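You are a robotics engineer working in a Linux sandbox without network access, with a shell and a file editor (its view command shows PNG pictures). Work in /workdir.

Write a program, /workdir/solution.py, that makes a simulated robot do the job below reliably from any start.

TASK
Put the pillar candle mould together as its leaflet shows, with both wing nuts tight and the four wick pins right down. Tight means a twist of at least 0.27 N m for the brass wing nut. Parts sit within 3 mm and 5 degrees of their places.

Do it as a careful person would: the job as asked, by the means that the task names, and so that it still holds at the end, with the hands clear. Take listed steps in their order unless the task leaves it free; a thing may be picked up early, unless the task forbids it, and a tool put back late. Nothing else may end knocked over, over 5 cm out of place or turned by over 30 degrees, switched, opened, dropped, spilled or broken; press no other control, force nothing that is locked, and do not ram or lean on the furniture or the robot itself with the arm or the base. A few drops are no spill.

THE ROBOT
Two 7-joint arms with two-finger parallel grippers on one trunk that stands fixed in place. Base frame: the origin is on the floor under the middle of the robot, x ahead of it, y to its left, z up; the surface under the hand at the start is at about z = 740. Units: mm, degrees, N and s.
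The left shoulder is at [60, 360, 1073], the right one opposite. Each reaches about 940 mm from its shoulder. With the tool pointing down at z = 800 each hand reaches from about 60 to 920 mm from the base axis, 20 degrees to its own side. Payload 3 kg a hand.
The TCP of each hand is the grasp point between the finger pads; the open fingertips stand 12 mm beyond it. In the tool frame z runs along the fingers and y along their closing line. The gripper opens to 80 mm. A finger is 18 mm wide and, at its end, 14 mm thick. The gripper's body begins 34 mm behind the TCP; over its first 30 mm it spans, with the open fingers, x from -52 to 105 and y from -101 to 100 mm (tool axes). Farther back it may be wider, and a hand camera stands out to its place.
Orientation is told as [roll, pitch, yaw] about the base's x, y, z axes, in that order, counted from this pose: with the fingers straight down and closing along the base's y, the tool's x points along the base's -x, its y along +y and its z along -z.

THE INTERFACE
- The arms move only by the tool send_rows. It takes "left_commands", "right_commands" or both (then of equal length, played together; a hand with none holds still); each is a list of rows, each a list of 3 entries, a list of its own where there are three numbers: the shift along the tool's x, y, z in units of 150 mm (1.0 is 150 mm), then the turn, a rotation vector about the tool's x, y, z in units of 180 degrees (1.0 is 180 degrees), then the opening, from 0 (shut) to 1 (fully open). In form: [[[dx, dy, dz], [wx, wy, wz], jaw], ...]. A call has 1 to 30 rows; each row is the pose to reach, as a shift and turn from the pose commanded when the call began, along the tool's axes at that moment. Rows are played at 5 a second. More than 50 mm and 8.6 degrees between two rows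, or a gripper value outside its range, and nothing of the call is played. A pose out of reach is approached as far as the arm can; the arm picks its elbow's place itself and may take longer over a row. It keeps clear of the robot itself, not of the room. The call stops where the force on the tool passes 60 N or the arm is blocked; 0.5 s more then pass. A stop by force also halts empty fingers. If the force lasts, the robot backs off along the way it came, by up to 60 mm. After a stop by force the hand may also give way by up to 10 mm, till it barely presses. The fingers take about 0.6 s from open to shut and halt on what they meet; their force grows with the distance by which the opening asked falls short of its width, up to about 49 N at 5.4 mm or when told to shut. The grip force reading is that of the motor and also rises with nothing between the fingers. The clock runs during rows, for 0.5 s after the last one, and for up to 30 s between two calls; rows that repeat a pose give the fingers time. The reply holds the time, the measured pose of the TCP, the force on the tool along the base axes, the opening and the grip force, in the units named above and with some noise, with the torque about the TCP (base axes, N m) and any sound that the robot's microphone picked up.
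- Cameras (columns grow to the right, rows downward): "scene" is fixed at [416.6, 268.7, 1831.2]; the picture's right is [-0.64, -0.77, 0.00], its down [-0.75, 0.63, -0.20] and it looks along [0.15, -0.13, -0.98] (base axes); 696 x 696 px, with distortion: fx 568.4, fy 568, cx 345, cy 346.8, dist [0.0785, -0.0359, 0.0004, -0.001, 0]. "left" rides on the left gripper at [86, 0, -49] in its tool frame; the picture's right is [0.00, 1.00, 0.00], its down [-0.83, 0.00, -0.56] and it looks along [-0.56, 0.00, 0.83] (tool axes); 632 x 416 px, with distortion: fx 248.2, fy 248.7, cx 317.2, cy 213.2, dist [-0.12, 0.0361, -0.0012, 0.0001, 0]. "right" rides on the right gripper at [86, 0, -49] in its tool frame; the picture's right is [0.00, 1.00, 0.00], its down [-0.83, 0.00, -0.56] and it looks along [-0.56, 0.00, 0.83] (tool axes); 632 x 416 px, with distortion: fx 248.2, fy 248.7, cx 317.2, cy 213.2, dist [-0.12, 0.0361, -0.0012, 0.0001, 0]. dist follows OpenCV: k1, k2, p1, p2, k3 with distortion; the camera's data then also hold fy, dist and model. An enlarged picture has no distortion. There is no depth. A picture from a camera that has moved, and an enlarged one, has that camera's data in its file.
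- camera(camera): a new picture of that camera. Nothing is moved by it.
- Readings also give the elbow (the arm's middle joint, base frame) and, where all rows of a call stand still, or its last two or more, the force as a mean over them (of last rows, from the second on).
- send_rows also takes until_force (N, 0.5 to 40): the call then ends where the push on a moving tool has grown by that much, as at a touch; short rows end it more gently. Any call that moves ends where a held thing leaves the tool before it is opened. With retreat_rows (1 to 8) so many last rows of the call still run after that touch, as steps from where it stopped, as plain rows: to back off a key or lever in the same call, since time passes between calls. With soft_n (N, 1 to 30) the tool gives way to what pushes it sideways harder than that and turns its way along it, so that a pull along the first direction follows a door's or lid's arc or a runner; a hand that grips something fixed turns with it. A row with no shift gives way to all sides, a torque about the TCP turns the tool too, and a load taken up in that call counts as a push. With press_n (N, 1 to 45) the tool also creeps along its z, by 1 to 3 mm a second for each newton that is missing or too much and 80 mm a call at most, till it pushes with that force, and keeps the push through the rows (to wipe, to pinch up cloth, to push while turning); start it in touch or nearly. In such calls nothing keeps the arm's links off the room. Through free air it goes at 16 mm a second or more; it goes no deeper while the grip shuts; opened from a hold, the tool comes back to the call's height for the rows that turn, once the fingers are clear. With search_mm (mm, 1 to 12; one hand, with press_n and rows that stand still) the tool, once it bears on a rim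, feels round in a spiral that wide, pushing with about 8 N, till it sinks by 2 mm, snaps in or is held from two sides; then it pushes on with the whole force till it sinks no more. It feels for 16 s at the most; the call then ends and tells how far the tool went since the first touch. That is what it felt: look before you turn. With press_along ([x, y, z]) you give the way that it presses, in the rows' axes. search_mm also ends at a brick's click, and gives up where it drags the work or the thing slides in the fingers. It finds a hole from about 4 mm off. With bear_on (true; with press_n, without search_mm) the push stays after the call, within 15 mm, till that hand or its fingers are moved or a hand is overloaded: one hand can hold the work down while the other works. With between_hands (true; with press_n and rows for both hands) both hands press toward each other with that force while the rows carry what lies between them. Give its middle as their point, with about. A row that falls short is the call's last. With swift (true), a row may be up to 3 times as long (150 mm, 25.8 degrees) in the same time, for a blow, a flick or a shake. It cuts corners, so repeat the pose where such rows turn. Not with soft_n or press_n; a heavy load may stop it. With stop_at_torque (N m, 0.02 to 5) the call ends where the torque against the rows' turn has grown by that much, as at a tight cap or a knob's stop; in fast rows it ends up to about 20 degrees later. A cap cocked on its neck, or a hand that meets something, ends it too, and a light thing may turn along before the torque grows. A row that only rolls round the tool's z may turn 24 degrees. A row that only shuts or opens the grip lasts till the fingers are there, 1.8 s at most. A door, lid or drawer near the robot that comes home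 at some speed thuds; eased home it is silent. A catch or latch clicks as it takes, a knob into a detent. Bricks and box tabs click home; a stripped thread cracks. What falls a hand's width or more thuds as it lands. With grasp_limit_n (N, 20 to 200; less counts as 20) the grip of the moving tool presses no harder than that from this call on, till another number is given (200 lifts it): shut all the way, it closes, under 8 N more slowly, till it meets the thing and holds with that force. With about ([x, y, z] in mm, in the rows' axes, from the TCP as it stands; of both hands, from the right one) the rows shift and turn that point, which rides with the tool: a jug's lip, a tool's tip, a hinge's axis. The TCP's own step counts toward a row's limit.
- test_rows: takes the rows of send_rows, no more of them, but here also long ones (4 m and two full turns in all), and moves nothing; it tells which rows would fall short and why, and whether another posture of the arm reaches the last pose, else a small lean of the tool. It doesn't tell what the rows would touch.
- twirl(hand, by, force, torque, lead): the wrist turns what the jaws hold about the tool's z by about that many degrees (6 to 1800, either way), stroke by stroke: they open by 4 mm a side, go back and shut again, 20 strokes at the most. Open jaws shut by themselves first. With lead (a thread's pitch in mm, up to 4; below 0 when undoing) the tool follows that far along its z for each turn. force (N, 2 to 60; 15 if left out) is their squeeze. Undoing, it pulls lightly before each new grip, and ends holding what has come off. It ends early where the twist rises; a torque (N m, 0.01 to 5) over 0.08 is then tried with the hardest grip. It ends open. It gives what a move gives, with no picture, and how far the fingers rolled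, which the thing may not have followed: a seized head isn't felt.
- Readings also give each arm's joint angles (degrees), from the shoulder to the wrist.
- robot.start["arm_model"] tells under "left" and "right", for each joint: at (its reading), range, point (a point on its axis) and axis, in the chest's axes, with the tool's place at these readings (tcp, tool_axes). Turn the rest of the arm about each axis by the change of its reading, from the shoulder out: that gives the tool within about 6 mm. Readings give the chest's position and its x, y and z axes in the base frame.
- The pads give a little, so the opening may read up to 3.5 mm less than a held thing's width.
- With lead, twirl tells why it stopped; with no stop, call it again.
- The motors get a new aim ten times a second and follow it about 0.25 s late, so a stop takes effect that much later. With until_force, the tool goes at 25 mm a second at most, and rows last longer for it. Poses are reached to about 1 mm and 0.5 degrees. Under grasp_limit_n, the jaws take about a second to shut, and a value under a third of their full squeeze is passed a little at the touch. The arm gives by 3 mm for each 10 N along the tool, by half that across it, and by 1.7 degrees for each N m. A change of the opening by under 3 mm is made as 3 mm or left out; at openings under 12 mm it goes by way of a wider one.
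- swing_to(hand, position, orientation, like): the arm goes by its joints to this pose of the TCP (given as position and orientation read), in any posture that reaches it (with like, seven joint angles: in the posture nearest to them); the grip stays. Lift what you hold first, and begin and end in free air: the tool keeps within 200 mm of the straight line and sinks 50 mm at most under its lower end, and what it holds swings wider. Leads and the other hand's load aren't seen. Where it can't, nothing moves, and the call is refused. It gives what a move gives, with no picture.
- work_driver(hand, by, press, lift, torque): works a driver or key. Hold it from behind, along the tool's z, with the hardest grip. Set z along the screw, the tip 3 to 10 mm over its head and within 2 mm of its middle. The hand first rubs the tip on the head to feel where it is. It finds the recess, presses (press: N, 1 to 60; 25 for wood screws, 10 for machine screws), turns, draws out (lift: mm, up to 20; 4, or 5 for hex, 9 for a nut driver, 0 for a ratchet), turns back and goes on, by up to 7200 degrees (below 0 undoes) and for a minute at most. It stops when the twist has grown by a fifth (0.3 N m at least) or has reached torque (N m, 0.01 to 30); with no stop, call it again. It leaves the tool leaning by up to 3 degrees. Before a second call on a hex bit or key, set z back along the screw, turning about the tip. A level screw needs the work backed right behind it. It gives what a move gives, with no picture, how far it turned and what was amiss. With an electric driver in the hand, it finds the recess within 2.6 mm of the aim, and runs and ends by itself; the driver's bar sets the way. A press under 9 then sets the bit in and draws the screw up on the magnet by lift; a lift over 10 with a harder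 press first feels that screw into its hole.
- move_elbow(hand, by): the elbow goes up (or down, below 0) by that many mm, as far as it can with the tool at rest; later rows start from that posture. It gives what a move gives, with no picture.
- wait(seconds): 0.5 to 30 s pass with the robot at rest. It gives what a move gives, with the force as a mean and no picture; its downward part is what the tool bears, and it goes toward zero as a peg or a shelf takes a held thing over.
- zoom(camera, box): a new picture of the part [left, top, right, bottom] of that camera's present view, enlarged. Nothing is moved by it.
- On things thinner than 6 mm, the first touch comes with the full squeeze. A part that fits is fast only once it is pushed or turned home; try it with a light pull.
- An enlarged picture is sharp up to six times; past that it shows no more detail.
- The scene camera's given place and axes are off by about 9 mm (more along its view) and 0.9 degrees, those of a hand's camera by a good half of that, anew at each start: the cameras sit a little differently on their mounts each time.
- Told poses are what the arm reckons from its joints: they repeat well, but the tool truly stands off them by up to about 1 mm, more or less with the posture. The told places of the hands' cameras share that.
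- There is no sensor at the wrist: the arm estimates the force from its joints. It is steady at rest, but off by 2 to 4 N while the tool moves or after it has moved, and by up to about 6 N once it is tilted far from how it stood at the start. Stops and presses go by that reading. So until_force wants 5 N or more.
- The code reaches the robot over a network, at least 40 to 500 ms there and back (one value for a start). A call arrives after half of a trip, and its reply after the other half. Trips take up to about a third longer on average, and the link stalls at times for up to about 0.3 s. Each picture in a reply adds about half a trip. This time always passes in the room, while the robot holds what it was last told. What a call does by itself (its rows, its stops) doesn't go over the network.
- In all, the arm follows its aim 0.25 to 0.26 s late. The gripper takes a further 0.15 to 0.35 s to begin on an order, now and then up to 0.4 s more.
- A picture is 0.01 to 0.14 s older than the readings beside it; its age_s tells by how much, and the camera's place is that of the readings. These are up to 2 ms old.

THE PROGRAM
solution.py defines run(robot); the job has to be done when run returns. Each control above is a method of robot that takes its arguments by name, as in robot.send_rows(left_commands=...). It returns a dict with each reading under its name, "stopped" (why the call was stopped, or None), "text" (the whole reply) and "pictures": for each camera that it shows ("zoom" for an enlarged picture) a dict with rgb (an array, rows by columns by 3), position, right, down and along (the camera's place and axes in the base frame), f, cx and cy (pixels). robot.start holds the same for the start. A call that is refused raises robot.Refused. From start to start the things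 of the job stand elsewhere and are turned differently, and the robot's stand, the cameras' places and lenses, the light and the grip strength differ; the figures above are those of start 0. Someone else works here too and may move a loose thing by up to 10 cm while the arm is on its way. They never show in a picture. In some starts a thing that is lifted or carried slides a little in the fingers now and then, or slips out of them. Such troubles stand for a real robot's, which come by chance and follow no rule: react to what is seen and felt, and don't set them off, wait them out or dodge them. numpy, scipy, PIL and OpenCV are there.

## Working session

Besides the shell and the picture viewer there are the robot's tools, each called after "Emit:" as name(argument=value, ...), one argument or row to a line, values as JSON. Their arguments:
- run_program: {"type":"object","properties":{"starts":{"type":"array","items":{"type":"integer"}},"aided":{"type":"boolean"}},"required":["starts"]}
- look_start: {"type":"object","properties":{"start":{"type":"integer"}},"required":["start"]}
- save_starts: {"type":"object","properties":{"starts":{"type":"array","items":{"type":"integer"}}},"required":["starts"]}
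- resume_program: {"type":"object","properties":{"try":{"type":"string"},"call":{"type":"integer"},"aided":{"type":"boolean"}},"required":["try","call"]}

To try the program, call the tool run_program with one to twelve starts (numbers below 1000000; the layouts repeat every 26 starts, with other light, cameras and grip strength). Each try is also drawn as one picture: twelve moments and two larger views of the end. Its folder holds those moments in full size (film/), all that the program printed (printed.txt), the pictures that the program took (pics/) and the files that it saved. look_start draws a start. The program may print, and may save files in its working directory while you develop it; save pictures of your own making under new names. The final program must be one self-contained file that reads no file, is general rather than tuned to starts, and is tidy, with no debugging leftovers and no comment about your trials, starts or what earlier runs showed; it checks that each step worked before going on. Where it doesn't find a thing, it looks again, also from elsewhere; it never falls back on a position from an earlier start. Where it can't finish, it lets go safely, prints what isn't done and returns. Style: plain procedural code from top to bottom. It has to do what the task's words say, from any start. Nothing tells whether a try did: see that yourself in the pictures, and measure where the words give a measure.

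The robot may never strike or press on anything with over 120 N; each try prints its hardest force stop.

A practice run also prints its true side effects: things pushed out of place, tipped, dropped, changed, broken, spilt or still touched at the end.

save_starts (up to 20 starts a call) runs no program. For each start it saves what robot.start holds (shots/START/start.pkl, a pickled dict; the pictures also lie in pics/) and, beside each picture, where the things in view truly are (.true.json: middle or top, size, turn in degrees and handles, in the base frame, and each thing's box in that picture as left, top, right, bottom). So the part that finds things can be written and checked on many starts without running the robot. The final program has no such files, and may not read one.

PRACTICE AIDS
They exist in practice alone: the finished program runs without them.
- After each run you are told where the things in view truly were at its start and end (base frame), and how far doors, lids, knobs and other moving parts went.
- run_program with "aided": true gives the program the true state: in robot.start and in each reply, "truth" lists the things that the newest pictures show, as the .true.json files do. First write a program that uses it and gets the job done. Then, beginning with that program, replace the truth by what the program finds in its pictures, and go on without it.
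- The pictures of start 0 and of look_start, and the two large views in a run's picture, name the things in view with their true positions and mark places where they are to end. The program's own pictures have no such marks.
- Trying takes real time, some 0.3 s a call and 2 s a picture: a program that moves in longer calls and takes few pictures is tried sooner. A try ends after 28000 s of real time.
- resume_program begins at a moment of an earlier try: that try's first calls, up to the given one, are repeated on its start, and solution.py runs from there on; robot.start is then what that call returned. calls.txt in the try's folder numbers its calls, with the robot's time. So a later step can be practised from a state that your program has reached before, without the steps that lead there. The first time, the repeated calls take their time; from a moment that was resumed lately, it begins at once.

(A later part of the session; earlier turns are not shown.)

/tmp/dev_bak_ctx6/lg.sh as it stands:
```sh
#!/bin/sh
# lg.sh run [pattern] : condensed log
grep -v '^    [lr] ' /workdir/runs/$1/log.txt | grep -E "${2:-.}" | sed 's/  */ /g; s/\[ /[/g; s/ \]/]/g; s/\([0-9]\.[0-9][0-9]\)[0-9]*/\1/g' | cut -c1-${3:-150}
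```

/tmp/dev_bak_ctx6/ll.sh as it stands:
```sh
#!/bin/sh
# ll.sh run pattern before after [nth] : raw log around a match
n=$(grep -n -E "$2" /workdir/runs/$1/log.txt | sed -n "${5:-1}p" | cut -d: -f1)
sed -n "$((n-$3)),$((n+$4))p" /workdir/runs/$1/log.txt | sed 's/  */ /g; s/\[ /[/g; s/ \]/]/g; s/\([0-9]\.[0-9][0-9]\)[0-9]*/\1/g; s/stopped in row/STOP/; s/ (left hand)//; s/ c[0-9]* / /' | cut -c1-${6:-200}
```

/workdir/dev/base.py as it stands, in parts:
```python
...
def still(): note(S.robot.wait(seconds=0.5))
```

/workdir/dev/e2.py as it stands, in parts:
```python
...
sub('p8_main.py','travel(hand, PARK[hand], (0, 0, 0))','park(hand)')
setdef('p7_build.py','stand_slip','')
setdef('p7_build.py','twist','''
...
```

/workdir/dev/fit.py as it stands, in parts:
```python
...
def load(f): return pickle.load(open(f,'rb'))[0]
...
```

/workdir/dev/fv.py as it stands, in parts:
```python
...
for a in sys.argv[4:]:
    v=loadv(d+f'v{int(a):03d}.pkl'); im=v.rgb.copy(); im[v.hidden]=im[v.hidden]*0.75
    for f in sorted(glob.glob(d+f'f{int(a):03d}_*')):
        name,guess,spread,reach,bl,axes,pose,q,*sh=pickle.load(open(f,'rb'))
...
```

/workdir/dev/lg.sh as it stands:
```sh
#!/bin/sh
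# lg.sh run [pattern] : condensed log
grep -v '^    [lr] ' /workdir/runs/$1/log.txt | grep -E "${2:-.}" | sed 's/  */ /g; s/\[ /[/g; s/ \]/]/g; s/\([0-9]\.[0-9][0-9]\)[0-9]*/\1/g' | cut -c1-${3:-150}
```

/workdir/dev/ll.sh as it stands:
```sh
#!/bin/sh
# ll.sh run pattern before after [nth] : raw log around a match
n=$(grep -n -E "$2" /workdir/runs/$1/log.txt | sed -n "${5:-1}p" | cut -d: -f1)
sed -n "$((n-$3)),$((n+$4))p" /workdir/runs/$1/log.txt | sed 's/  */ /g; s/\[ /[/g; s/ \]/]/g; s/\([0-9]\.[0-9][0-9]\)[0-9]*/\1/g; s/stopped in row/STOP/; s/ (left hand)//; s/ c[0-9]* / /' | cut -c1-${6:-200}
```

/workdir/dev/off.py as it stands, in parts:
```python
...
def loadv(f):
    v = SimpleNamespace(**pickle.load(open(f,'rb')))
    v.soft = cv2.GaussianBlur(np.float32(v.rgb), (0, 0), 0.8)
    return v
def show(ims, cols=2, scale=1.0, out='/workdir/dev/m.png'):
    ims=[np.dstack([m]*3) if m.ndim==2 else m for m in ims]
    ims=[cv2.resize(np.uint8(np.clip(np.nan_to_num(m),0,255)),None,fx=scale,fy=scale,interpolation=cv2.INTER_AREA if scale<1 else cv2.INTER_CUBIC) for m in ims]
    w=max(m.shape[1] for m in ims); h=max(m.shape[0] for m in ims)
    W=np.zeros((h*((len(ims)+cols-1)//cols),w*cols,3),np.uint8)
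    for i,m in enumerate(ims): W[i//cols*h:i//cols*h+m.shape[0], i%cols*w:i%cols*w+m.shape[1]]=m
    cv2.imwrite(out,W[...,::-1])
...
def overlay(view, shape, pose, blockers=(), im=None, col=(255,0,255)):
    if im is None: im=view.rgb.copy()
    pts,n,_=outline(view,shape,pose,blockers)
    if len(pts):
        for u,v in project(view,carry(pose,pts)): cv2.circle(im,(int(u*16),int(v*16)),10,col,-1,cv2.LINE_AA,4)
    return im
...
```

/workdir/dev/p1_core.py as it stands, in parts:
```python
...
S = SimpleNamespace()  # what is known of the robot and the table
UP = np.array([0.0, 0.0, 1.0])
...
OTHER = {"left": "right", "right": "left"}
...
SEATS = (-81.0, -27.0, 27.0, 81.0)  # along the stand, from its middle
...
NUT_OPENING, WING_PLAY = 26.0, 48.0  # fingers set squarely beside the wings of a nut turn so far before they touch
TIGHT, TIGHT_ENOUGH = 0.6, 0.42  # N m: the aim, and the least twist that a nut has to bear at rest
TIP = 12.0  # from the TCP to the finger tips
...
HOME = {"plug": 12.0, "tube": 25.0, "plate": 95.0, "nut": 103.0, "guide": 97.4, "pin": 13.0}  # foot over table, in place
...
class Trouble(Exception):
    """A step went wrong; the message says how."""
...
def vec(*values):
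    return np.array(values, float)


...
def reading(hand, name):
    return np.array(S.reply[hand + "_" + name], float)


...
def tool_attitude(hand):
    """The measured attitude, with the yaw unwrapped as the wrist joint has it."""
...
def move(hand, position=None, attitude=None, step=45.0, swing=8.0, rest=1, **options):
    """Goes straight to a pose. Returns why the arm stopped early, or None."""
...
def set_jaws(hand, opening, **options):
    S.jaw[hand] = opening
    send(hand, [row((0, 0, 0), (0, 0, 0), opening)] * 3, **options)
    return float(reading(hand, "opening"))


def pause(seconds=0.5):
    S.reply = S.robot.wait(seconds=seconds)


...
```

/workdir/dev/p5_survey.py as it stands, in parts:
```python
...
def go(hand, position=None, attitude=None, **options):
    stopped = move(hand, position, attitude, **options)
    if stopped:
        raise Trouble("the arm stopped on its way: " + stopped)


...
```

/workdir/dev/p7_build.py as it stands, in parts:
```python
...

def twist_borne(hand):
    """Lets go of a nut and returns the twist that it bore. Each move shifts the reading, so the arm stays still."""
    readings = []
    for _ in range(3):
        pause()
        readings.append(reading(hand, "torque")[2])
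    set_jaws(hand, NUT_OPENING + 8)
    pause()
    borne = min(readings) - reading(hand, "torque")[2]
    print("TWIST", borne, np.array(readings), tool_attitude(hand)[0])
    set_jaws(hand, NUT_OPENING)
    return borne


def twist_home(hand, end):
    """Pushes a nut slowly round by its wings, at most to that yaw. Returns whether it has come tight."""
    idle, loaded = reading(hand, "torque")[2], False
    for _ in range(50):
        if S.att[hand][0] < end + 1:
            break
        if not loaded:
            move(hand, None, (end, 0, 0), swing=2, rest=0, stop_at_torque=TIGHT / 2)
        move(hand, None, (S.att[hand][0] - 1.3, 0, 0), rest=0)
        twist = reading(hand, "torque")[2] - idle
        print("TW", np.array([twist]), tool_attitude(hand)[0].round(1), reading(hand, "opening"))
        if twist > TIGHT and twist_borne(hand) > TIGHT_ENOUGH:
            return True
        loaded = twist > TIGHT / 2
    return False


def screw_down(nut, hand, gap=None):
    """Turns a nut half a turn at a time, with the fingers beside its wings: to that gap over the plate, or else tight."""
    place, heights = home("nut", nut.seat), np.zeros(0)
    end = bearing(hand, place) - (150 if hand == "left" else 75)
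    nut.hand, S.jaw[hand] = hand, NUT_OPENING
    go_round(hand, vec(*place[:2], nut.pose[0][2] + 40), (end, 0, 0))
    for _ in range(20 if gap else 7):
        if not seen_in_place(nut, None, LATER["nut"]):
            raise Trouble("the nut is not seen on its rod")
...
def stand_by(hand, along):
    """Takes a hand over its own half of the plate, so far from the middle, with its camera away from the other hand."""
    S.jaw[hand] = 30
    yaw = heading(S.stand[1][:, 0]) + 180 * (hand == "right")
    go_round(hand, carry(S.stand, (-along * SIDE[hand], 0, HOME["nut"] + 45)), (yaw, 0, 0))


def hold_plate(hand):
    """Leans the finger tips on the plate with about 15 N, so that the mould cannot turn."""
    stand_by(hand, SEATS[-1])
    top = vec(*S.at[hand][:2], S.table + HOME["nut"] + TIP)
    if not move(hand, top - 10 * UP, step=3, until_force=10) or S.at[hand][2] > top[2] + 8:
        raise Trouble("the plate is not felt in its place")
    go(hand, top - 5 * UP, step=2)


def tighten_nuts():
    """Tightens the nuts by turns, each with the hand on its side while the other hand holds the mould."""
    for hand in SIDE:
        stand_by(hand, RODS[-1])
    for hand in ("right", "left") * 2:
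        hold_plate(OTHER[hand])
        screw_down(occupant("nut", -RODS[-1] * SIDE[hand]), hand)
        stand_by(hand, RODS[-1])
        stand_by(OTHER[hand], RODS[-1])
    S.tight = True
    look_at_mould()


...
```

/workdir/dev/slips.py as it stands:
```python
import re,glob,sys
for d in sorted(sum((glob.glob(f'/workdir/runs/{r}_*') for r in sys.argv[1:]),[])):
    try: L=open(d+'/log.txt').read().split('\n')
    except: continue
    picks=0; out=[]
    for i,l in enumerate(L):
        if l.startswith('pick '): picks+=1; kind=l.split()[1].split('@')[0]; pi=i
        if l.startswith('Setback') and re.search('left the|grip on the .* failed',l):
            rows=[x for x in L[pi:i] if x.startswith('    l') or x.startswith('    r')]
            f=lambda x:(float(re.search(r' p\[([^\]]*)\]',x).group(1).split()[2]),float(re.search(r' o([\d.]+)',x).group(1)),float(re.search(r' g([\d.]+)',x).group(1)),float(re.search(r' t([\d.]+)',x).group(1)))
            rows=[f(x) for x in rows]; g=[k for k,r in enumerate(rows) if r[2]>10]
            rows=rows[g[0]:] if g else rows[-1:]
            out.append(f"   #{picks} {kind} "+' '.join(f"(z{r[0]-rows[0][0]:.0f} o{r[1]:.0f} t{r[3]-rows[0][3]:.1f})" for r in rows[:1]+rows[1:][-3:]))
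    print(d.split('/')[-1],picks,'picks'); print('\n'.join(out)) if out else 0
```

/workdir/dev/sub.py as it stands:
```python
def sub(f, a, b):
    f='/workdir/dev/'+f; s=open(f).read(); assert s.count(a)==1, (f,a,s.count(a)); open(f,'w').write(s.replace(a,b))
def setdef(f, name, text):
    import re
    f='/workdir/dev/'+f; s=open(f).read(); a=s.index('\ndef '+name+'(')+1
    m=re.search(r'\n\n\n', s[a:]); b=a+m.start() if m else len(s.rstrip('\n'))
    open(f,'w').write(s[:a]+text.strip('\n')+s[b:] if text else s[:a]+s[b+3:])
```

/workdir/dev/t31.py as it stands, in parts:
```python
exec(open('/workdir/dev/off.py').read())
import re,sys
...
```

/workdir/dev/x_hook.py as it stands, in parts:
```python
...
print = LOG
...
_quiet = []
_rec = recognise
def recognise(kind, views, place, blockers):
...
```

```bash
cd /workdir/dev; python3 - <<'EOF'
from sub import *
setdef('p7_build.py','twist_borne','''
def twist_borne(hand):
    """Lets go of a nut and returns the twist that it bore. Each move shifts the reading, so the arm stays still."""
    readings = []
    for _ in range(2):
        pause()
        readings.append(reading(hand, "torque")[2])
    set_jaws(hand, NUT_OPENING + 8)
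    pause()
    print("TWIST", min(readings) - reading(hand, "torque")[2], np.array(readings), tool_attitude(hand)[0])
    return min(readings) - reading(hand, "torque")[2]
''')
setdef('p7_build.py','twist_home','''
def twist_home(hand, end):
    """Pushes a nut round by its wings, at most to that yaw, while the other hand leans on the plate.

    Returns whether the nut has come tight.
    """
    other, above = OTHER[hand], S.at[OTHER[hand]]
    top = vec(*above[:2], S.table + HOME["nut"] + TIP)
    if not move(other, top - 10 * UP, step=3, until_force=10) or S.at[other][2] > top[2] + 8:
        raise Trouble("the plate is not felt in its place")
    go(other, top - 6 * UP, step=3)
    idle, twist, tight = reading(hand, "torque")[2], 0, False
    for _ in range(50):
        if twist < TIGHT / 2:
            move(hand, None, (end, 0, 0), swing=5, rest=0, stop_at_torque=TIGHT_ENOUGH)
        move(hand, None, (S.att[hand][0] - 1.3, 0, 0), rest=0)
        twist = reading(hand, "torque")[2] - idle
        print("TW", np.array([twist]), tool_attitude(hand)[0].round(1), reading(hand, "opening"))
        tight = twist > TIGHT and twist_borne(hand) > TIGHT_ENOUGH
        if tight or S.att[hand][0] < end + 1:
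            break
        S.jaw[hand] = NUT_OPENING
    go(other, above)
    return tight
''')
setdef('p7_build.py','hold_plate','')
sub('p7_build.py','''        hold_plate(OTHER[hand])
''','''        stand_by(OTHER[hand], SEATS[-1])
''')
EOF
for s in 3 5 10 11 14; do echo "== $s"; ./lg.sh 042_start$s "^===|EXAMINE|Setback|recognise|GAVEUP|RECOV" 90 | sed -n '/=== pin 0/,/GAVEUP pin\|=== [gtn]/p' | sed 's/ recognise //; s/the arm stopped on its way: //' | head -24 | tr '\n' ';'; echo; done
```

```text
== 3
=== pin 0 t1307.4 T858;=== pin 1 t1321.0 T865;pin v[208, 209] at [649.6 -159.79 772.22];EXAMINE pin 0.62 [534.41 -145.12 781.33] 84.17;Setback: the grip on the pin failed;pin v[211, 212] at [643.93 -154.72 730.79];EXAMINE pin 0.56 [536.08 -150.31 734.48] 90.31;pin v[218, 219] at [502.69 -37.89 730.9];EXAMINE pin 0.98 [512.33 70.02 734.14] 88.02;pin v[222, 223] at [622.16 447.75 730.9];EXAMINE pin 0.43 [524.99 385.47 733.5] 82.54;Setback: the pin did not stay where it was put;pin v[224, 225] at [622.16 447.75 730.3];EXAMINE pin 0.40 [530.19 390.17 734.43] 91.92;pin v[231, 232] at [629.59 409.35 730.9];EXAMINE pin 0.91 [522.02 393.54 733.98] 87.57;Setback: stopped in row 3 (left hand): the force on the tool p;Setback: stopped in row 2 (left hand): the force on the tool p;GAVEUP pin;
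== 5
=== pin 0 t123.7 T94;=== pin 1 t138.4 T102;pin v[26, 27] at [592.69 76.28 764.13];EXAMINE pin 0.58 [572.47 179.58 764.1] 86.22;pin v[33, 34] at [709.66 -197.64 767.7];EXAMINE pin 0.46 [715.74 -99.96 763.28] 76.63;pin v[35, 36] at [657.59 638.93 747.7];EXAMINE pin 0.70 [549.53 634.66 745.52] 90.53;pin v[38, 39] at [551.75 562.07 747.7];EXAMINE pin 0.20 [493.8 647.8 749.93] 86.98;Setback: the pin did not stay where it was put;pin v[40, 41] at [551.75 562.07 747.7];EXAMINE pin 0.42 [568.71 462.61 750.76] 85.49;pin v[47, 48] at [624.02 636.95 747.7];EXAMINE pin 0.53 [721.75 649.5 765.84] 94.49;pin v[49, 50] at [658.49 638.8 747.7];EXAMINE pin 0.65 [553.51 635.04 746.09] 89.27;pin v[52, 53] at [558.55 559.82 747.7];EXAMINE pin 0.33 [527.08 460.1 751.06] 82.47;Setback: the pin did not stay where it was put;pin v[54, 55] at [558.55 559.82 747.7];EXAMINE pin 0.30 [517.34 455.38 758.37] 88.00;pin v[61, 62] at [624.76 637.7 747.7];EXAMINE pin 0.70 [518.4 635.15 753.55] 90.10;
== 10
=== pin 0 t296.8 T207;=== pin 1 t312.9 T216;pin v[50, 51] at [668.2 -94.13 789.01];EXAMINE pin 0.49 [557.03 -112.41 787.6] 98.85;pin v[57, 58] at [611.49 -240.08 767.4];EXAMINE pin 0.67 [579.71 -345.73 750.83] 79.99;Setback: the pin is not where it was;pin v[62, 63] at [613.65 -245.27 746.53];EXAMINE pin 0.68 [609.98 -142.65 750.3] 87.69;Setback: the pin is not where it was;pin v[65, 66] at [596.75 -249.42 746.51];EXAMINE pin 0.88 [608.45 -154.72 750.09] 87.66;Setback: there is no room to grip the pin;Setback: there is no room to grip the pin;GAVEUP pin;
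== 11
=== pin 0 t699.6 T458;=== pin 1 t713.6 T466;pin v[115, 116] at [674.33 -47.54 776.84];EXAMINE pin 0.59 [784.11 -22.29 774.46] 90.19;pin v[] at [764.45 -190.4 735.1];EXAMINE pin 0.0 [764.45 -190.4 732.1] 0.0;pin v[122, 123] at [348.79 -80.6 735.1];EXAMINE pin 0.31 [301.6 16.92 740.86] 83.02;pin v[124, 125] at [359.72 -267.48 735.1];EXAMINE pin 0.29 [303.11 -170.44 742.58] 86.13;pin v[] at [846.24 -251.28 755.1];EXAMINE pin 0.0 [846.24 -251.28 752.1] 0.0;pin v[131, 132] at [738.31 -87.43 735.1];EXAMINE pin 0.46 [630.71 -98.08 745.1] 68.77;pin v[133, 134] at [625.83 -53.37 755.1];EXAMINE pin 0.51 [633.54 -76.02 751.46] 7.84;pin v[135, 136] at [782.28 -118.25 735.1];EXAMINE pin 0.43 [687.7 -142.53 735.84] 88.81;pin v[] at [837.04 -90.97 735.1];EXAMINE pin 0.0 [837.04 -90.97 732.1] 0.0;Setback: the pin is not where it was;pin v[] at [845.86 -251.43 755.1];EXAMINE pin 0.0 [845.86 -251.43 752.1] 0.0;pin v[] at [763.73 -191.8 735.1];
== 14
=== pin 0 t251.8 T185;=== pin 1 t263.8 T191;pin v[48, 49] at [679.48 29.34 731.79];EXAMINE pin 0.39 [581.27 41.48 735.36] 84.01;pin v[55, 56] at [843.14 4.22 732.6];EXAMINE pin 0.64 [848.06 113.91 752.57] 91.58;Setback: the pin is not where it was;pin v[58, 59] at [844.84 6.32 732.56];EXAMINE pin 0.67 [844.75 114.48 737.76] 87.88;Setback: there is no room to grip the pin;Setback: there is no room to grip the pin;Setback: there is no room to grip the pin;GAVEUP pin;
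```

```bash
cd /workdir/dev; cat > fm.py <<'EOF'
# fm.py scale cols run:view ... : overlays from several runs
exec(open('/workdir/dev/off.py').read())
import sys
ims=[]
for a in sys.argv[3:]:
    if ':' in a: r,a=a.split(':'); d=f'/workdir/runs/{r}/'
    v=loadv(d+f'v{int(a):03d}.pkl'); im=v.rgb.copy()
    for f in sorted(glob.glob(d+f'f{int(a):03d}_*')):
        name,guess,spread,reach,bl,axes,pose,q,*sh=pickle.load(open(f,'rb'))
        overlay(v,sh[0],pose,bl,im,(255,0,255) if q>0.6 else (255,255,0))
    cv2.putText(im,f'{r[-2:]}:{a}',(5,25),0,0.8,(255,255,255),2); ims.append(im)
show(ims,int(sys.argv[2]),float(sys.argv[1]))
EOF
python3 fm.py 0.62 4 042_start3:208 218 222 231 042_start5:26 27 28 29 042_start10:50 57 65 66 042_start11:115 131 042_start14:55 58
```

```text
(no output)
```

View /workdir/dev/m.png

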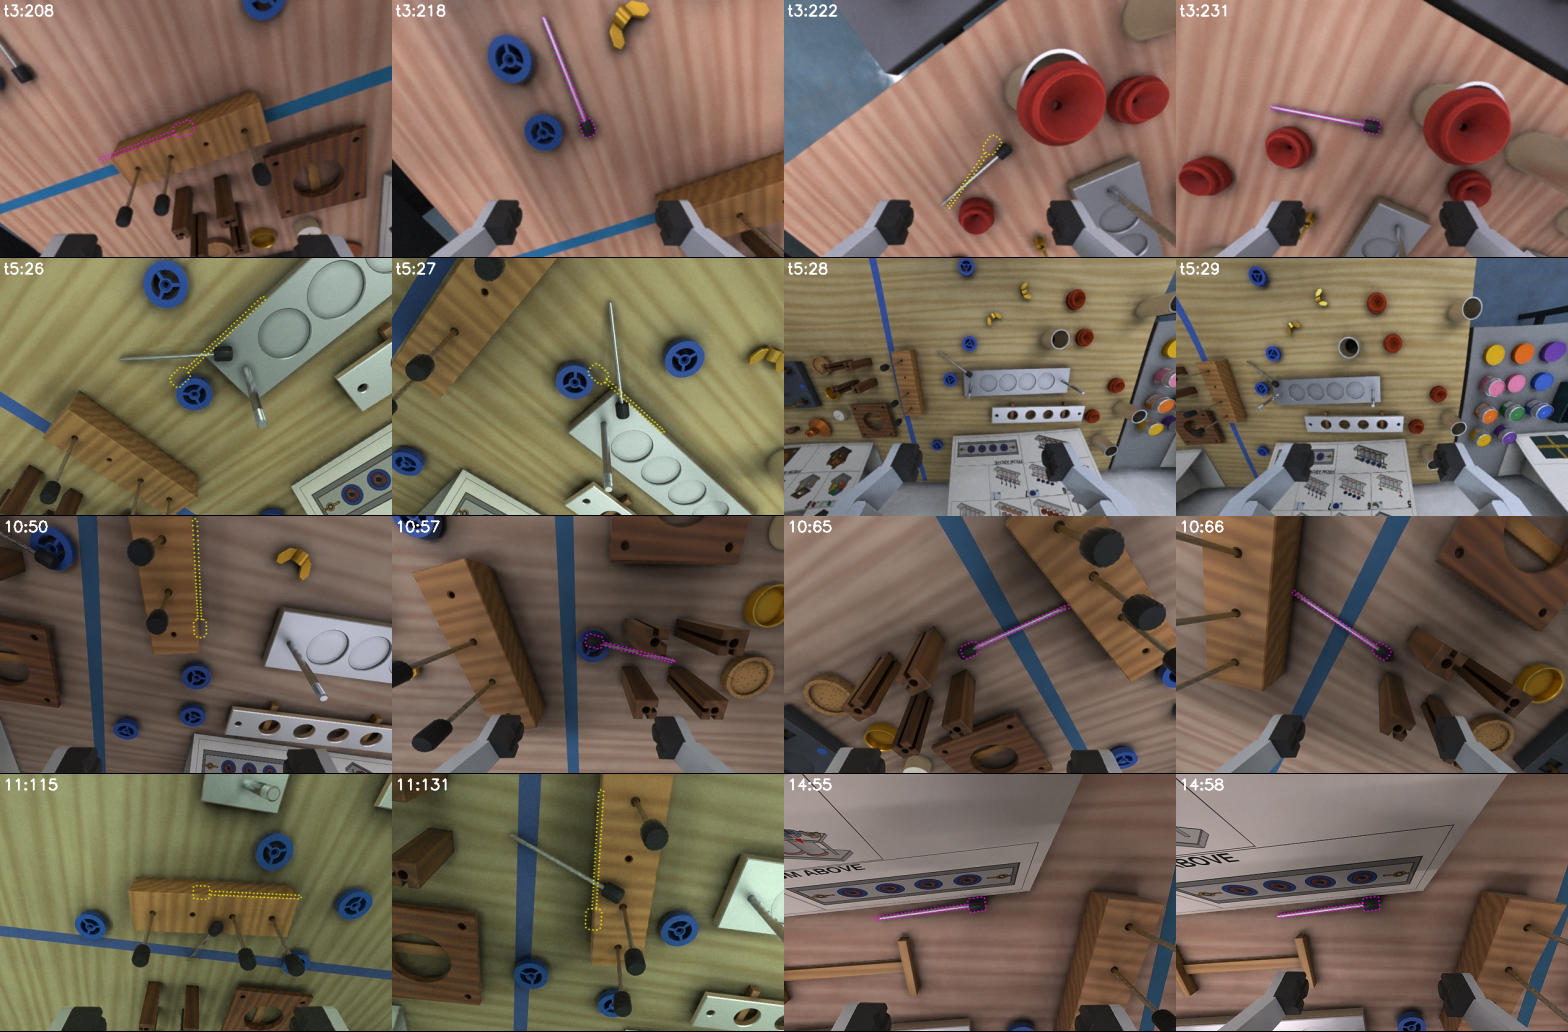

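```bash
cd /workdir/dev; ./ll.sh 042_start11 "blocked" 7 3 1 260 | sed -E 's/ e\[[^]]*\]//; s/ Tz[^ ]*//; s/ T[0-9]+//'; grep -m1 "Setback.*blocked" /workdir/runs/042_start11/log.txt; echo; ./ll.sh 042_start10 "Setback.*fell short" 9 8 1 230 | sed -E 's/ Tz[^ ]*//; s/ T[0-9]+//; s/ F\[[^]]*\]//'
```

```text
 r 21r p[680.8 -172. 971.6] a[159.6 0. -0.2] F[0.9 -1. 0.2] o50.1 g0.1 q[-10 26 30 101 -15 56 -132] E-54 t136.8 
 r 7r p[772. -67.5 933.9] a[207.5 -0.3 0.1] F[-0.8 -0.9 0.5] o50.1 g0.1 q[3 55 33 60 -28 71 -173] E-55 t138.9 
 r 5r p[772.7 -68.1 934.7] a[207.1 29.9 0.2] F[0.9 -0.1 2.4] o50.1 g0.0 q[-5 42 31 94 -38 21 -161] E-88 t140.7 
 r 4r p[863.4 -31.1 934.5] a[207.4 30. 0.] F[0.6 -0.5 2.1] o50.1 g0.0 q[3 62 31 58 -35 36 -171] E-59 t142.3 
 r 4r p[864.1 -30.2 823.8] a[207.3 30. 0.] F[1.7 0.1 1.8] o50.1 g0.0 q[6 74 28 52 -36 30 -171] E-50 t143.9 
 fit guide v25 q0.92 n178 d[-2.15 -0.69 0.08] r[-0. 0. -0.05]
 r 2r p[861.9 -31.1 824.1] a[207.3 30. 0.] F[1.6 0.2 1.8] o50.1 g0.0 q[6 73 28 53 -37 29 -170] E-52 t145.4 
 r 10r p[870. -28.5 778.6] a[207. 31.8 0.1] F[0.7 -1.2 1.7] o50.1 g0.1 q[9 83 27 41 -36 28 -173] E-34 t149.2 {'until_force': 10} STOP 10 (right hand): the arm was blocked (forearm on something o 
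Setback: the arm stopped on its way: STOP 10 (right hand): the arm was blocked (forearm on something outside); the commanded pose is now the measured one
clear_hand left
 l 3r p[379.1 519.2 1100.9] a[0. -0.2 -0.3] F[0.5 0.1 -0.2] o80.1 g0.1 q[15 -44 -35 147 -25 73 -3] E151 t151.8 
Setback: the arm stopped on its way: stopped in row 10 (right hand): the arm was blocked (forearm on something outside); the commanded pose is now the measured one

 l 3r e[0. 0. 0.] p[884.9 407.1 898.3] a[-21.1 -6. -0.1] o66.9 g0.1 q[-6 75 8 23 -6 75 -24] E2 t596.1 
 l 2r e[-0.5 0. 0.] p[884.4 407.1 917.4] a[-21.1 -6.1 -0.1] o66.9 g0.2 q[-6 72 8 25 -6 76 -23] E3 t597.2 
clear_hand right
 r 3r e[0. 0. 0.] p[381. -520.5 1100.3] a[0.2 0.2 0.] o58.5 g0.1 q[-45 -36 16 147 10 68 -35] E62 t600.2 
 r 2r e[0. 0. 0.] p[381. -520.5 1100.3] a[0.2 0.2 0.] o58.5 g0.0 q[-45 -36 16 147 10 68 -35] E62 t601.3 
search plug@[881.16 408.55 880.01]
examine plug@[881.16 408.55 880.01] [884.28 407.34 747.36]
 l 3r e[-2.3 -0.4 -0.5] p[882.4 406.7 946.9] a[-21.1 -6.2 -0.1] o79.8 g0.0 q[-5 69 7 26 -4 78 -24] E5 t602.9 
 l 5r e[92.5 -19.14 -104.55] p[861.9 412.6 975.5] a[-19.2 -5. 0.1] o79.8 g0.0 q[-4 78 2 5 0 91 -23] E-12 t604.2 
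Setback: the arm stopped on its way: fell short
clear_hand left
 l 3r e[0. 0. 0.] p[861.8 412.7 975.5] a[-19.2 -4.9 0.1] o79.8 g0.1 q[-4 78 2 5 0 91 -23] E-1 t606.8 
 l 2r e[0. 0. 0.] p[861.8 412.7 975.5] a[-19.2 -4.9 0.1] o79.8 g0.1 q[-4 78 2 5 0 91 -23] E-1 t608.0 
clear_hand right
 r 3r e[0.1 0. 0.] p[381.1 -520.4 1100.3] a[0.2 0.2 0.] o66.5 g0.0 q[-45 -36 16 147 10 68 -35] E62 t610.9 
 r 2r e[0. 0. 0.] p[381. -520.4 1100.3] a[0.2 0.2 0.] o66.5 g0.0 q[-45 -36 16 147 10 68 -35] E62 t612.0 
search plug@[881.16 408.55 880.01]
examine plug@[881.16 408.55 880.01] [884.28 407.34 747.36]
```

```bash
cd /workdir/dev; python3 slips.py 036 038 039 040 041 042 2>&1 | tail -25 | cut -c1-170; cat mc.py
```

```text
041_start15 21 picks
   #2 plug (z0 o0 t0.0)
   #9 tube (z0 o43 t0.0) (z135 o33 t1.9)
   #16 nut (z0 o0 t0.0)
   #20 nut (z0 o0 t0.0)
   #21 nut (z0 o0 t0.0)
041_start2 12 picks
041_start6 20 picks
   #6 tube (z0 o44 t0.0) (z135 o34 t2.5)
041_start7 37 picks
   #4 plug (z0 o36 t0.0) (z88 o36 t1.7) (z88 o0 t3.3)
   #10 plug (z0 o0 t0.0)
   #19 plug (z0 o36 t0.0) (z32 o36 t1.7) (z32 o0 t4.1)
   #37 plug (z0 o36 t0.0) (z32 o36 t1.7) (z32 o12 t6.6)
042_start10 17 picks
042_start11 11 picks
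042_start13 7 picks
042_start14 25 picks
   #12 tube (z0 o44 t0.0) (z112 o2 t1.6)
042_start2 15 picks
042_start3 24 picks
   #13 pin (z0 o0 t0.0)
042_start5 14 picks
042_start7 23 picks
   #17 guide (z0 o0 t0.0)
# offline Monte Carlo of the recovery planner: mc.py seed count kinds...
exec(open('/workdir/dev/off.py').read())
import sys,time
rng=np.random.default_rng(int(sys.argv[1]))
class X(Exception): pass
def approach(part,way): raise X(way)
def lay(part,xy,axes):
    part.pose=(np.zeros(3),axes); part.pose=(vec(*xy,S.table)-(*middle_of(part)[:2],extent(part)[:,2].min()),axes)
def scene(s,kind,n):
    for k,v in pickle.load(open(f'/workdir/dev/st{s}.pkl','rb')).items(): setattr(S,k,v)
    S.at={h:PARK[h].copy() for h in SIDE}; S.att={h:vec(0,0,0) for h in SIDE}; S.tight=False
    for k,seat in open_places():
        part=loose(k)[rng.integers(len(loose(k)))]
        if k==kind and seat==PLACES[k][n]: return part,seat
        part.seat,part.done=seat,True; part.pose=home(k,seat),S.stand[1]
def recover(part,seat):
    out=[]
    for _ in range(8):
        moved=part if best_grip(part) else in_the_way(part) or part
        g=best_grip(moved)
        if not g:
            try: draw_in(moved)
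            except X as e:
                way=e.args[0]; tb=e.__traceback__.tb_next.tb_frame.f_locals; part.pose=(part.pose[0]+tb['shift'],part.pose[1])
                out.append(f"{'push' if tb['pushing'] else 'drag'}{length(tb['shift']):.0f}{way.hand[0]}"); continue
            except Trouble: return out+['NOROOM']
        moved.hand,moved.held=g.hand,chain(inverse((g.position,frame(g.attitude))),moved.pose); S.att[g.hand]=g.attitude
        out.append(f"{'' if moved is part else moved.kind}{g.hand[0]}{g.attitude[1]:.0f}c{g.cost:.0f}")
        if moved is part and best_seating(part,seat): return out+['ok']
        l=cheapest(landings(moved),WIDTH[moved.kind]+11)
        if not l: return out+['NOLAND']
        moved.pose=chain((l.position,frame(l.attitude)),moved.held); moved.held=None; a=lean(moved.pose); out.append(f">{a:.0f}")
        xy=middle_of(moved)[:2]; top=heading(moved.pose[1][:,2])
        if a<FALLS_UPRIGHT[moved.kind]+5: lay(moved,xy,turn('z',heading(moved.pose[1][:,0])))
        elif a<105: lay(moved,xy,turn('ZYZ',(top,87 if moved.kind=='pin' else 90,71)))
    return out+['LOOP']
if __name__=='__main__':
  for kind in sys.argv[3:]:
    for i in range(int(sys.argv[2])):
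        s=int(rng.choice(list(range(1,16))+[26])); part,seat=scene(s,kind,rng.integers(len(PLACES[kind]))); p0=part.pose[0]; part.hand='left'
        while True:
            xy=(p0+rng.choice([0,rng.uniform()])*(home(kind,seat)-p0))[:2]+rng.normal(0,55,2)
            sl={'plug':[90,180],'guide':[90,180,180],'tube':[90],'nut':[90],'pin':[87],'plate':[0]}[kind]; sl=rng.choice(sl)
            lay(part,xy,turn('ZYZ',(rng.uniform(0,360),sl,rng.choice([71,109]))))
            if gaps(extent(part),obstacles(part)).min()>0 and carry(inverse(S.bench), part.pose[0])[1] < S.bench_width - 20: break
        t=time.time(); rel=carry(inverse(S.stand),middle_of(part))[:2]
        print(kind,i,s,sl,xy.round().astype(int),rel.round().astype(int),' '.join(recover(part,seat)),f'{time.time()-t:.0f}s',flush=True)
```

```bash
cd /workdir/dev; f(){ echo "== $1 $2"; ./lg.sh 042_start$1 "^===|EXAMINE|Setback|recognise|GAVEUP|RECOV" 90 | sed -n "/=== $2 0/,/GAVEUP $2/p" | sed -E 's/ recognise [a-z]* //; s/the arm stopped on its way: //; s/EXAMINE [a-z]*/E/; s/([0-9][0-9])\.[0-9]+/\1/g; s/Setback: //' | head -${3:-16} | tr '\n' ';'; echo; }; f 5 guide; f 14 guide; f 13 nut; f 13 plug; f 13 tube; f 5 tube; f 3 plug 12; f 11 plug 12
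```

```text
== 5 guide
=== guide 0 t508 T324;=== guide 1 t522 T332;v[70, 71] at [603 89 747];E 0.93 [603 75 748] 0.57;RECOVERED guide;=== guide 2 t558 T351;v[73, 74] at [605 93 747];E 0.39 [602 87 755] 97;v[80, 81] at [608 24 747];E 0.62 [607 20 742] 12;the guide is not where it was;v[83, 84] at [609. 19 747];E 0.63 [609 15 748] 18;the guide is not where it was;v[86, 87] at [609 17 747];E 0.59 [611 15 747] 19;
== 14 guide
=== guide 0 t376 T256;=== guide 1 t389 T264;v[61, 62] at [571 -118 732];E 0.77 [577 -121 727] 1.19;the guide is not where it was;v[64, 65] at [577 -121 732];E 0.70 [577 -122 727] 1.15;the guide is not where it was;v[67, 68] at [577 -122 732];E 0.68 [580 -123 731] 12;the guide is not where it was;v[70, 71] at [579 -122 732];E 0.72 [578 -121 727] 0.98;the guide is not where it was;GAVEUP guide;
== 13 nut
=== nut 0 t131 T99;v[29, 30] at [460 -40 747];E 0.88 [454 -43 747] 0.73;=== nut 1 t204 T146;v[32, 33] at [517 67 747];E 0.14 [523 58 762] 76;v[39, 40] at [570 62 747];E 0.88 [570 63 748] 0.34;RECOVERED nut;=== nut 2 t271 T184;v[42, 43] at [594 182 765];E 0.30 [590 180 761] 71;v[49, 50] at [569 15 747];E 0.55 [568 17 757] 2.59;v[51, 52] at [775 -95 747];E 0.34 [777 -97 761] 2.63;
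== 13 plug
=== plug 0 t1157 T706;=== plug 1 t1172 T715;v[179, 180] at [616 190 764];E 0.62 [616 188 759] 23;there is no room to grip the plug;there is no room to grip the plug;there is no room to grip the plug;there is no room to grip the plug;GAVEUP plug;
== 13 tube
=== tube 0 t1224 T739;=== tube 1 t1238 T746;v[182, 183] at [428 268 746];E 0.07 [423 235 768] 73;v[189, 190] at [607 217 767];E 0.26 [574 205 789] 88;v[191, 192] at [622 -10 767];E 0.24 [591 -12 786] 88;v[193, 194] at [615 119 767];E 0.24 [585 126 782] 89;v[195, 196] at [715 229 767];E 0.25 [684 222 782] 87;v[202, 203] at [600 223 767];E 0.24 [591 255 781] 70;v[204, 205] at [616 1.74 767];E 0.22 [654 -4.44 792] 65;
== 5 tube
=== tube 0 t1016 T627;=== tube 1 t1029 T634;v[138, 139] at [619 332 765];E 0.27 [580 329 788] 85;v[145, 146] at [600 356 767];E 0.32 [603 327 782] 89;v[147, 148] at [693 433 767];E 0.40 [700 397 789] 92;v[149, 150] at [698 207 767];E 0.29 [706 175 769.] 82;v[151, 152] at [610 142 767];E 0.22 [606 180 781] 68;v[158, 159] at [595 357 767];E 0.36 [602 328 782] 89;v[160, 161] at [697 211 767];E 0.29 [694 179 790] 89;
== 3 plug
=== plug 0 t119 T85;=== plug 1 t135 T95;v[26, 27] at [760 282 730];E 0.30 [747 288 730] 61;v[33, 34] at [776 272 730];E 0.62 [779 274 753] 179;v[37, 38] at [460 500 730];E 0.91 [470. 489 754] 88;RECOVERED plug;=== plug 2 t260 T182;v[42, 43] at [497 461 730];E 0.23 [496 472 731] 52;
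== 11 plug
=== plug 0 t1239 T789;=== plug 1 t1257 T799;v[212, 213] at [741 325 734];E 0.31 [751 335 774] 79;v[219, 220] at [804 380 735];E 0.86 [802 381 735] 1.77;RECOVERED plug;=== plug 2 t1316 T837;v[222, 223] at [711 296 753];E 0.27 [698 302 767] 90;v[229, 230] at [797 348 735];E 0.31 [806 347 756] 93;
```

```bash
cd /workdir/dev; python3 fm.py 0.62 4 042_start5:80 81 145 146 042_start14:61 62 042_start13:49 50 179 180 182 184 042_start3:33 42 042_start11:229 230
```

```text
(no output)
```

View /workdir/dev/m.png

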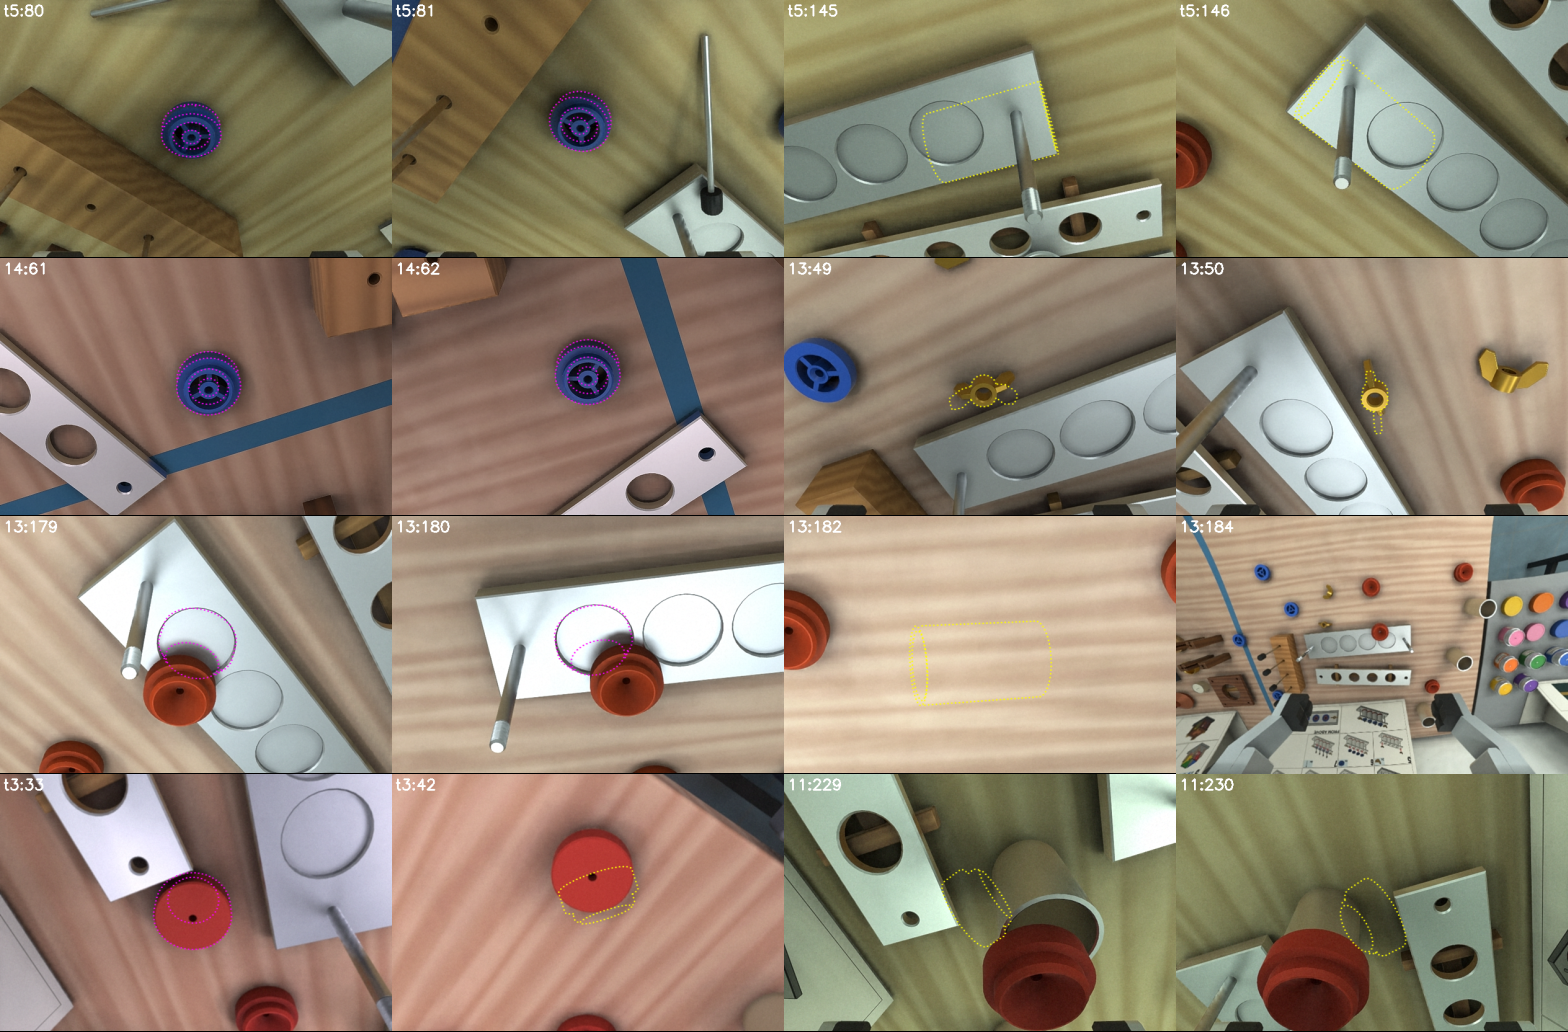

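```bash
cd /workdir/dev; mkdir -p bak8; cp p*.py x_*.py bak8/; ls /workdir/runs/042_start13 | grep -v "pkl" ; for s in 3 5 10 11 13 14; do echo -n "$s: "; ./lg.sh 042_start$s "recognise tube|EXAMINE tube" 90 | paste - - | awk '{ if ($0 ~ /EXAMINE tube 0\.[5-9]/) print }' | sed -E 's/ recognise tube //; s/at \[[^]]*\]//; s/EXAMINE tube//; s/([0-9][0-9])\.[0-9]+/\1/g' | tr '\n' ';'; echo; done; ls /workdir/runs/042_start13/film | tail -3
```

```text
calls.txt
end.state
film
film.png
log.txt
pics
printed.txt
solution.py
3: v[144, 145] 	 0.56 [665 447 731] 0.33;
5: v[255, 256] 	 0.52 [723 208 773] 72;
10: v[33, 34] 	 0.76 [701 393 769] 90;v[45, 46] 	 0.96 [799 472 747] 0.17;
11: 
13: 
14: v[77, 78] 	 0.97 [497 195 734] 0.36;v[80, 81] 	 0.98 [497 203 733] 0.32;v[90, 91] 	 0.84 [437 129 754] 90;v[94, 95] 	 0.75 [540 -69 755] 90;v[97, 98] 	 0.76 [540 -69 754] 91;v[101, 102] 	 0.64 [546 -69 755] 89;v[113, 114] 	 0.56 [384 136 754] 89;v[126, 127] 	 0.94 [445 169 754] 90;
09_1319s.png
10_1622s.png
11_1902s.png
```

```bash
cd /workdir/dev; python3 fm.py 0.62 4 042_start10:33 34 042_start14:90 94 101 113 85 86 042_start3:144 042_start5:255 140 141; cp m.png m1.png; python3 - <<'EOF'
import cv2,numpy as np
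a=cv2.imread('/workdir/dev/m1.png'); b=cv2.resize(cv2.imread('/workdir/runs/042_start13/film/10_1622s.png'),None,fx=.75,fy=.75); import glob
c=cv2.resize(cv2.imread(sorted(glob.glob('/workdir/runs/042_start5/film/*'))[-1]),None,fx=.75,fy=.75)
W=np.zeros((b.shape[0],a.shape[1],3),np.uint8); W[:,:b.shape[1]]=b; W[:,b.shape[1]:2*b.shape[1]]=c
cv2.imwrite('/workdir/dev/m.png',np.vstack([a,W]))
EOF
```

```text
(no output)
```

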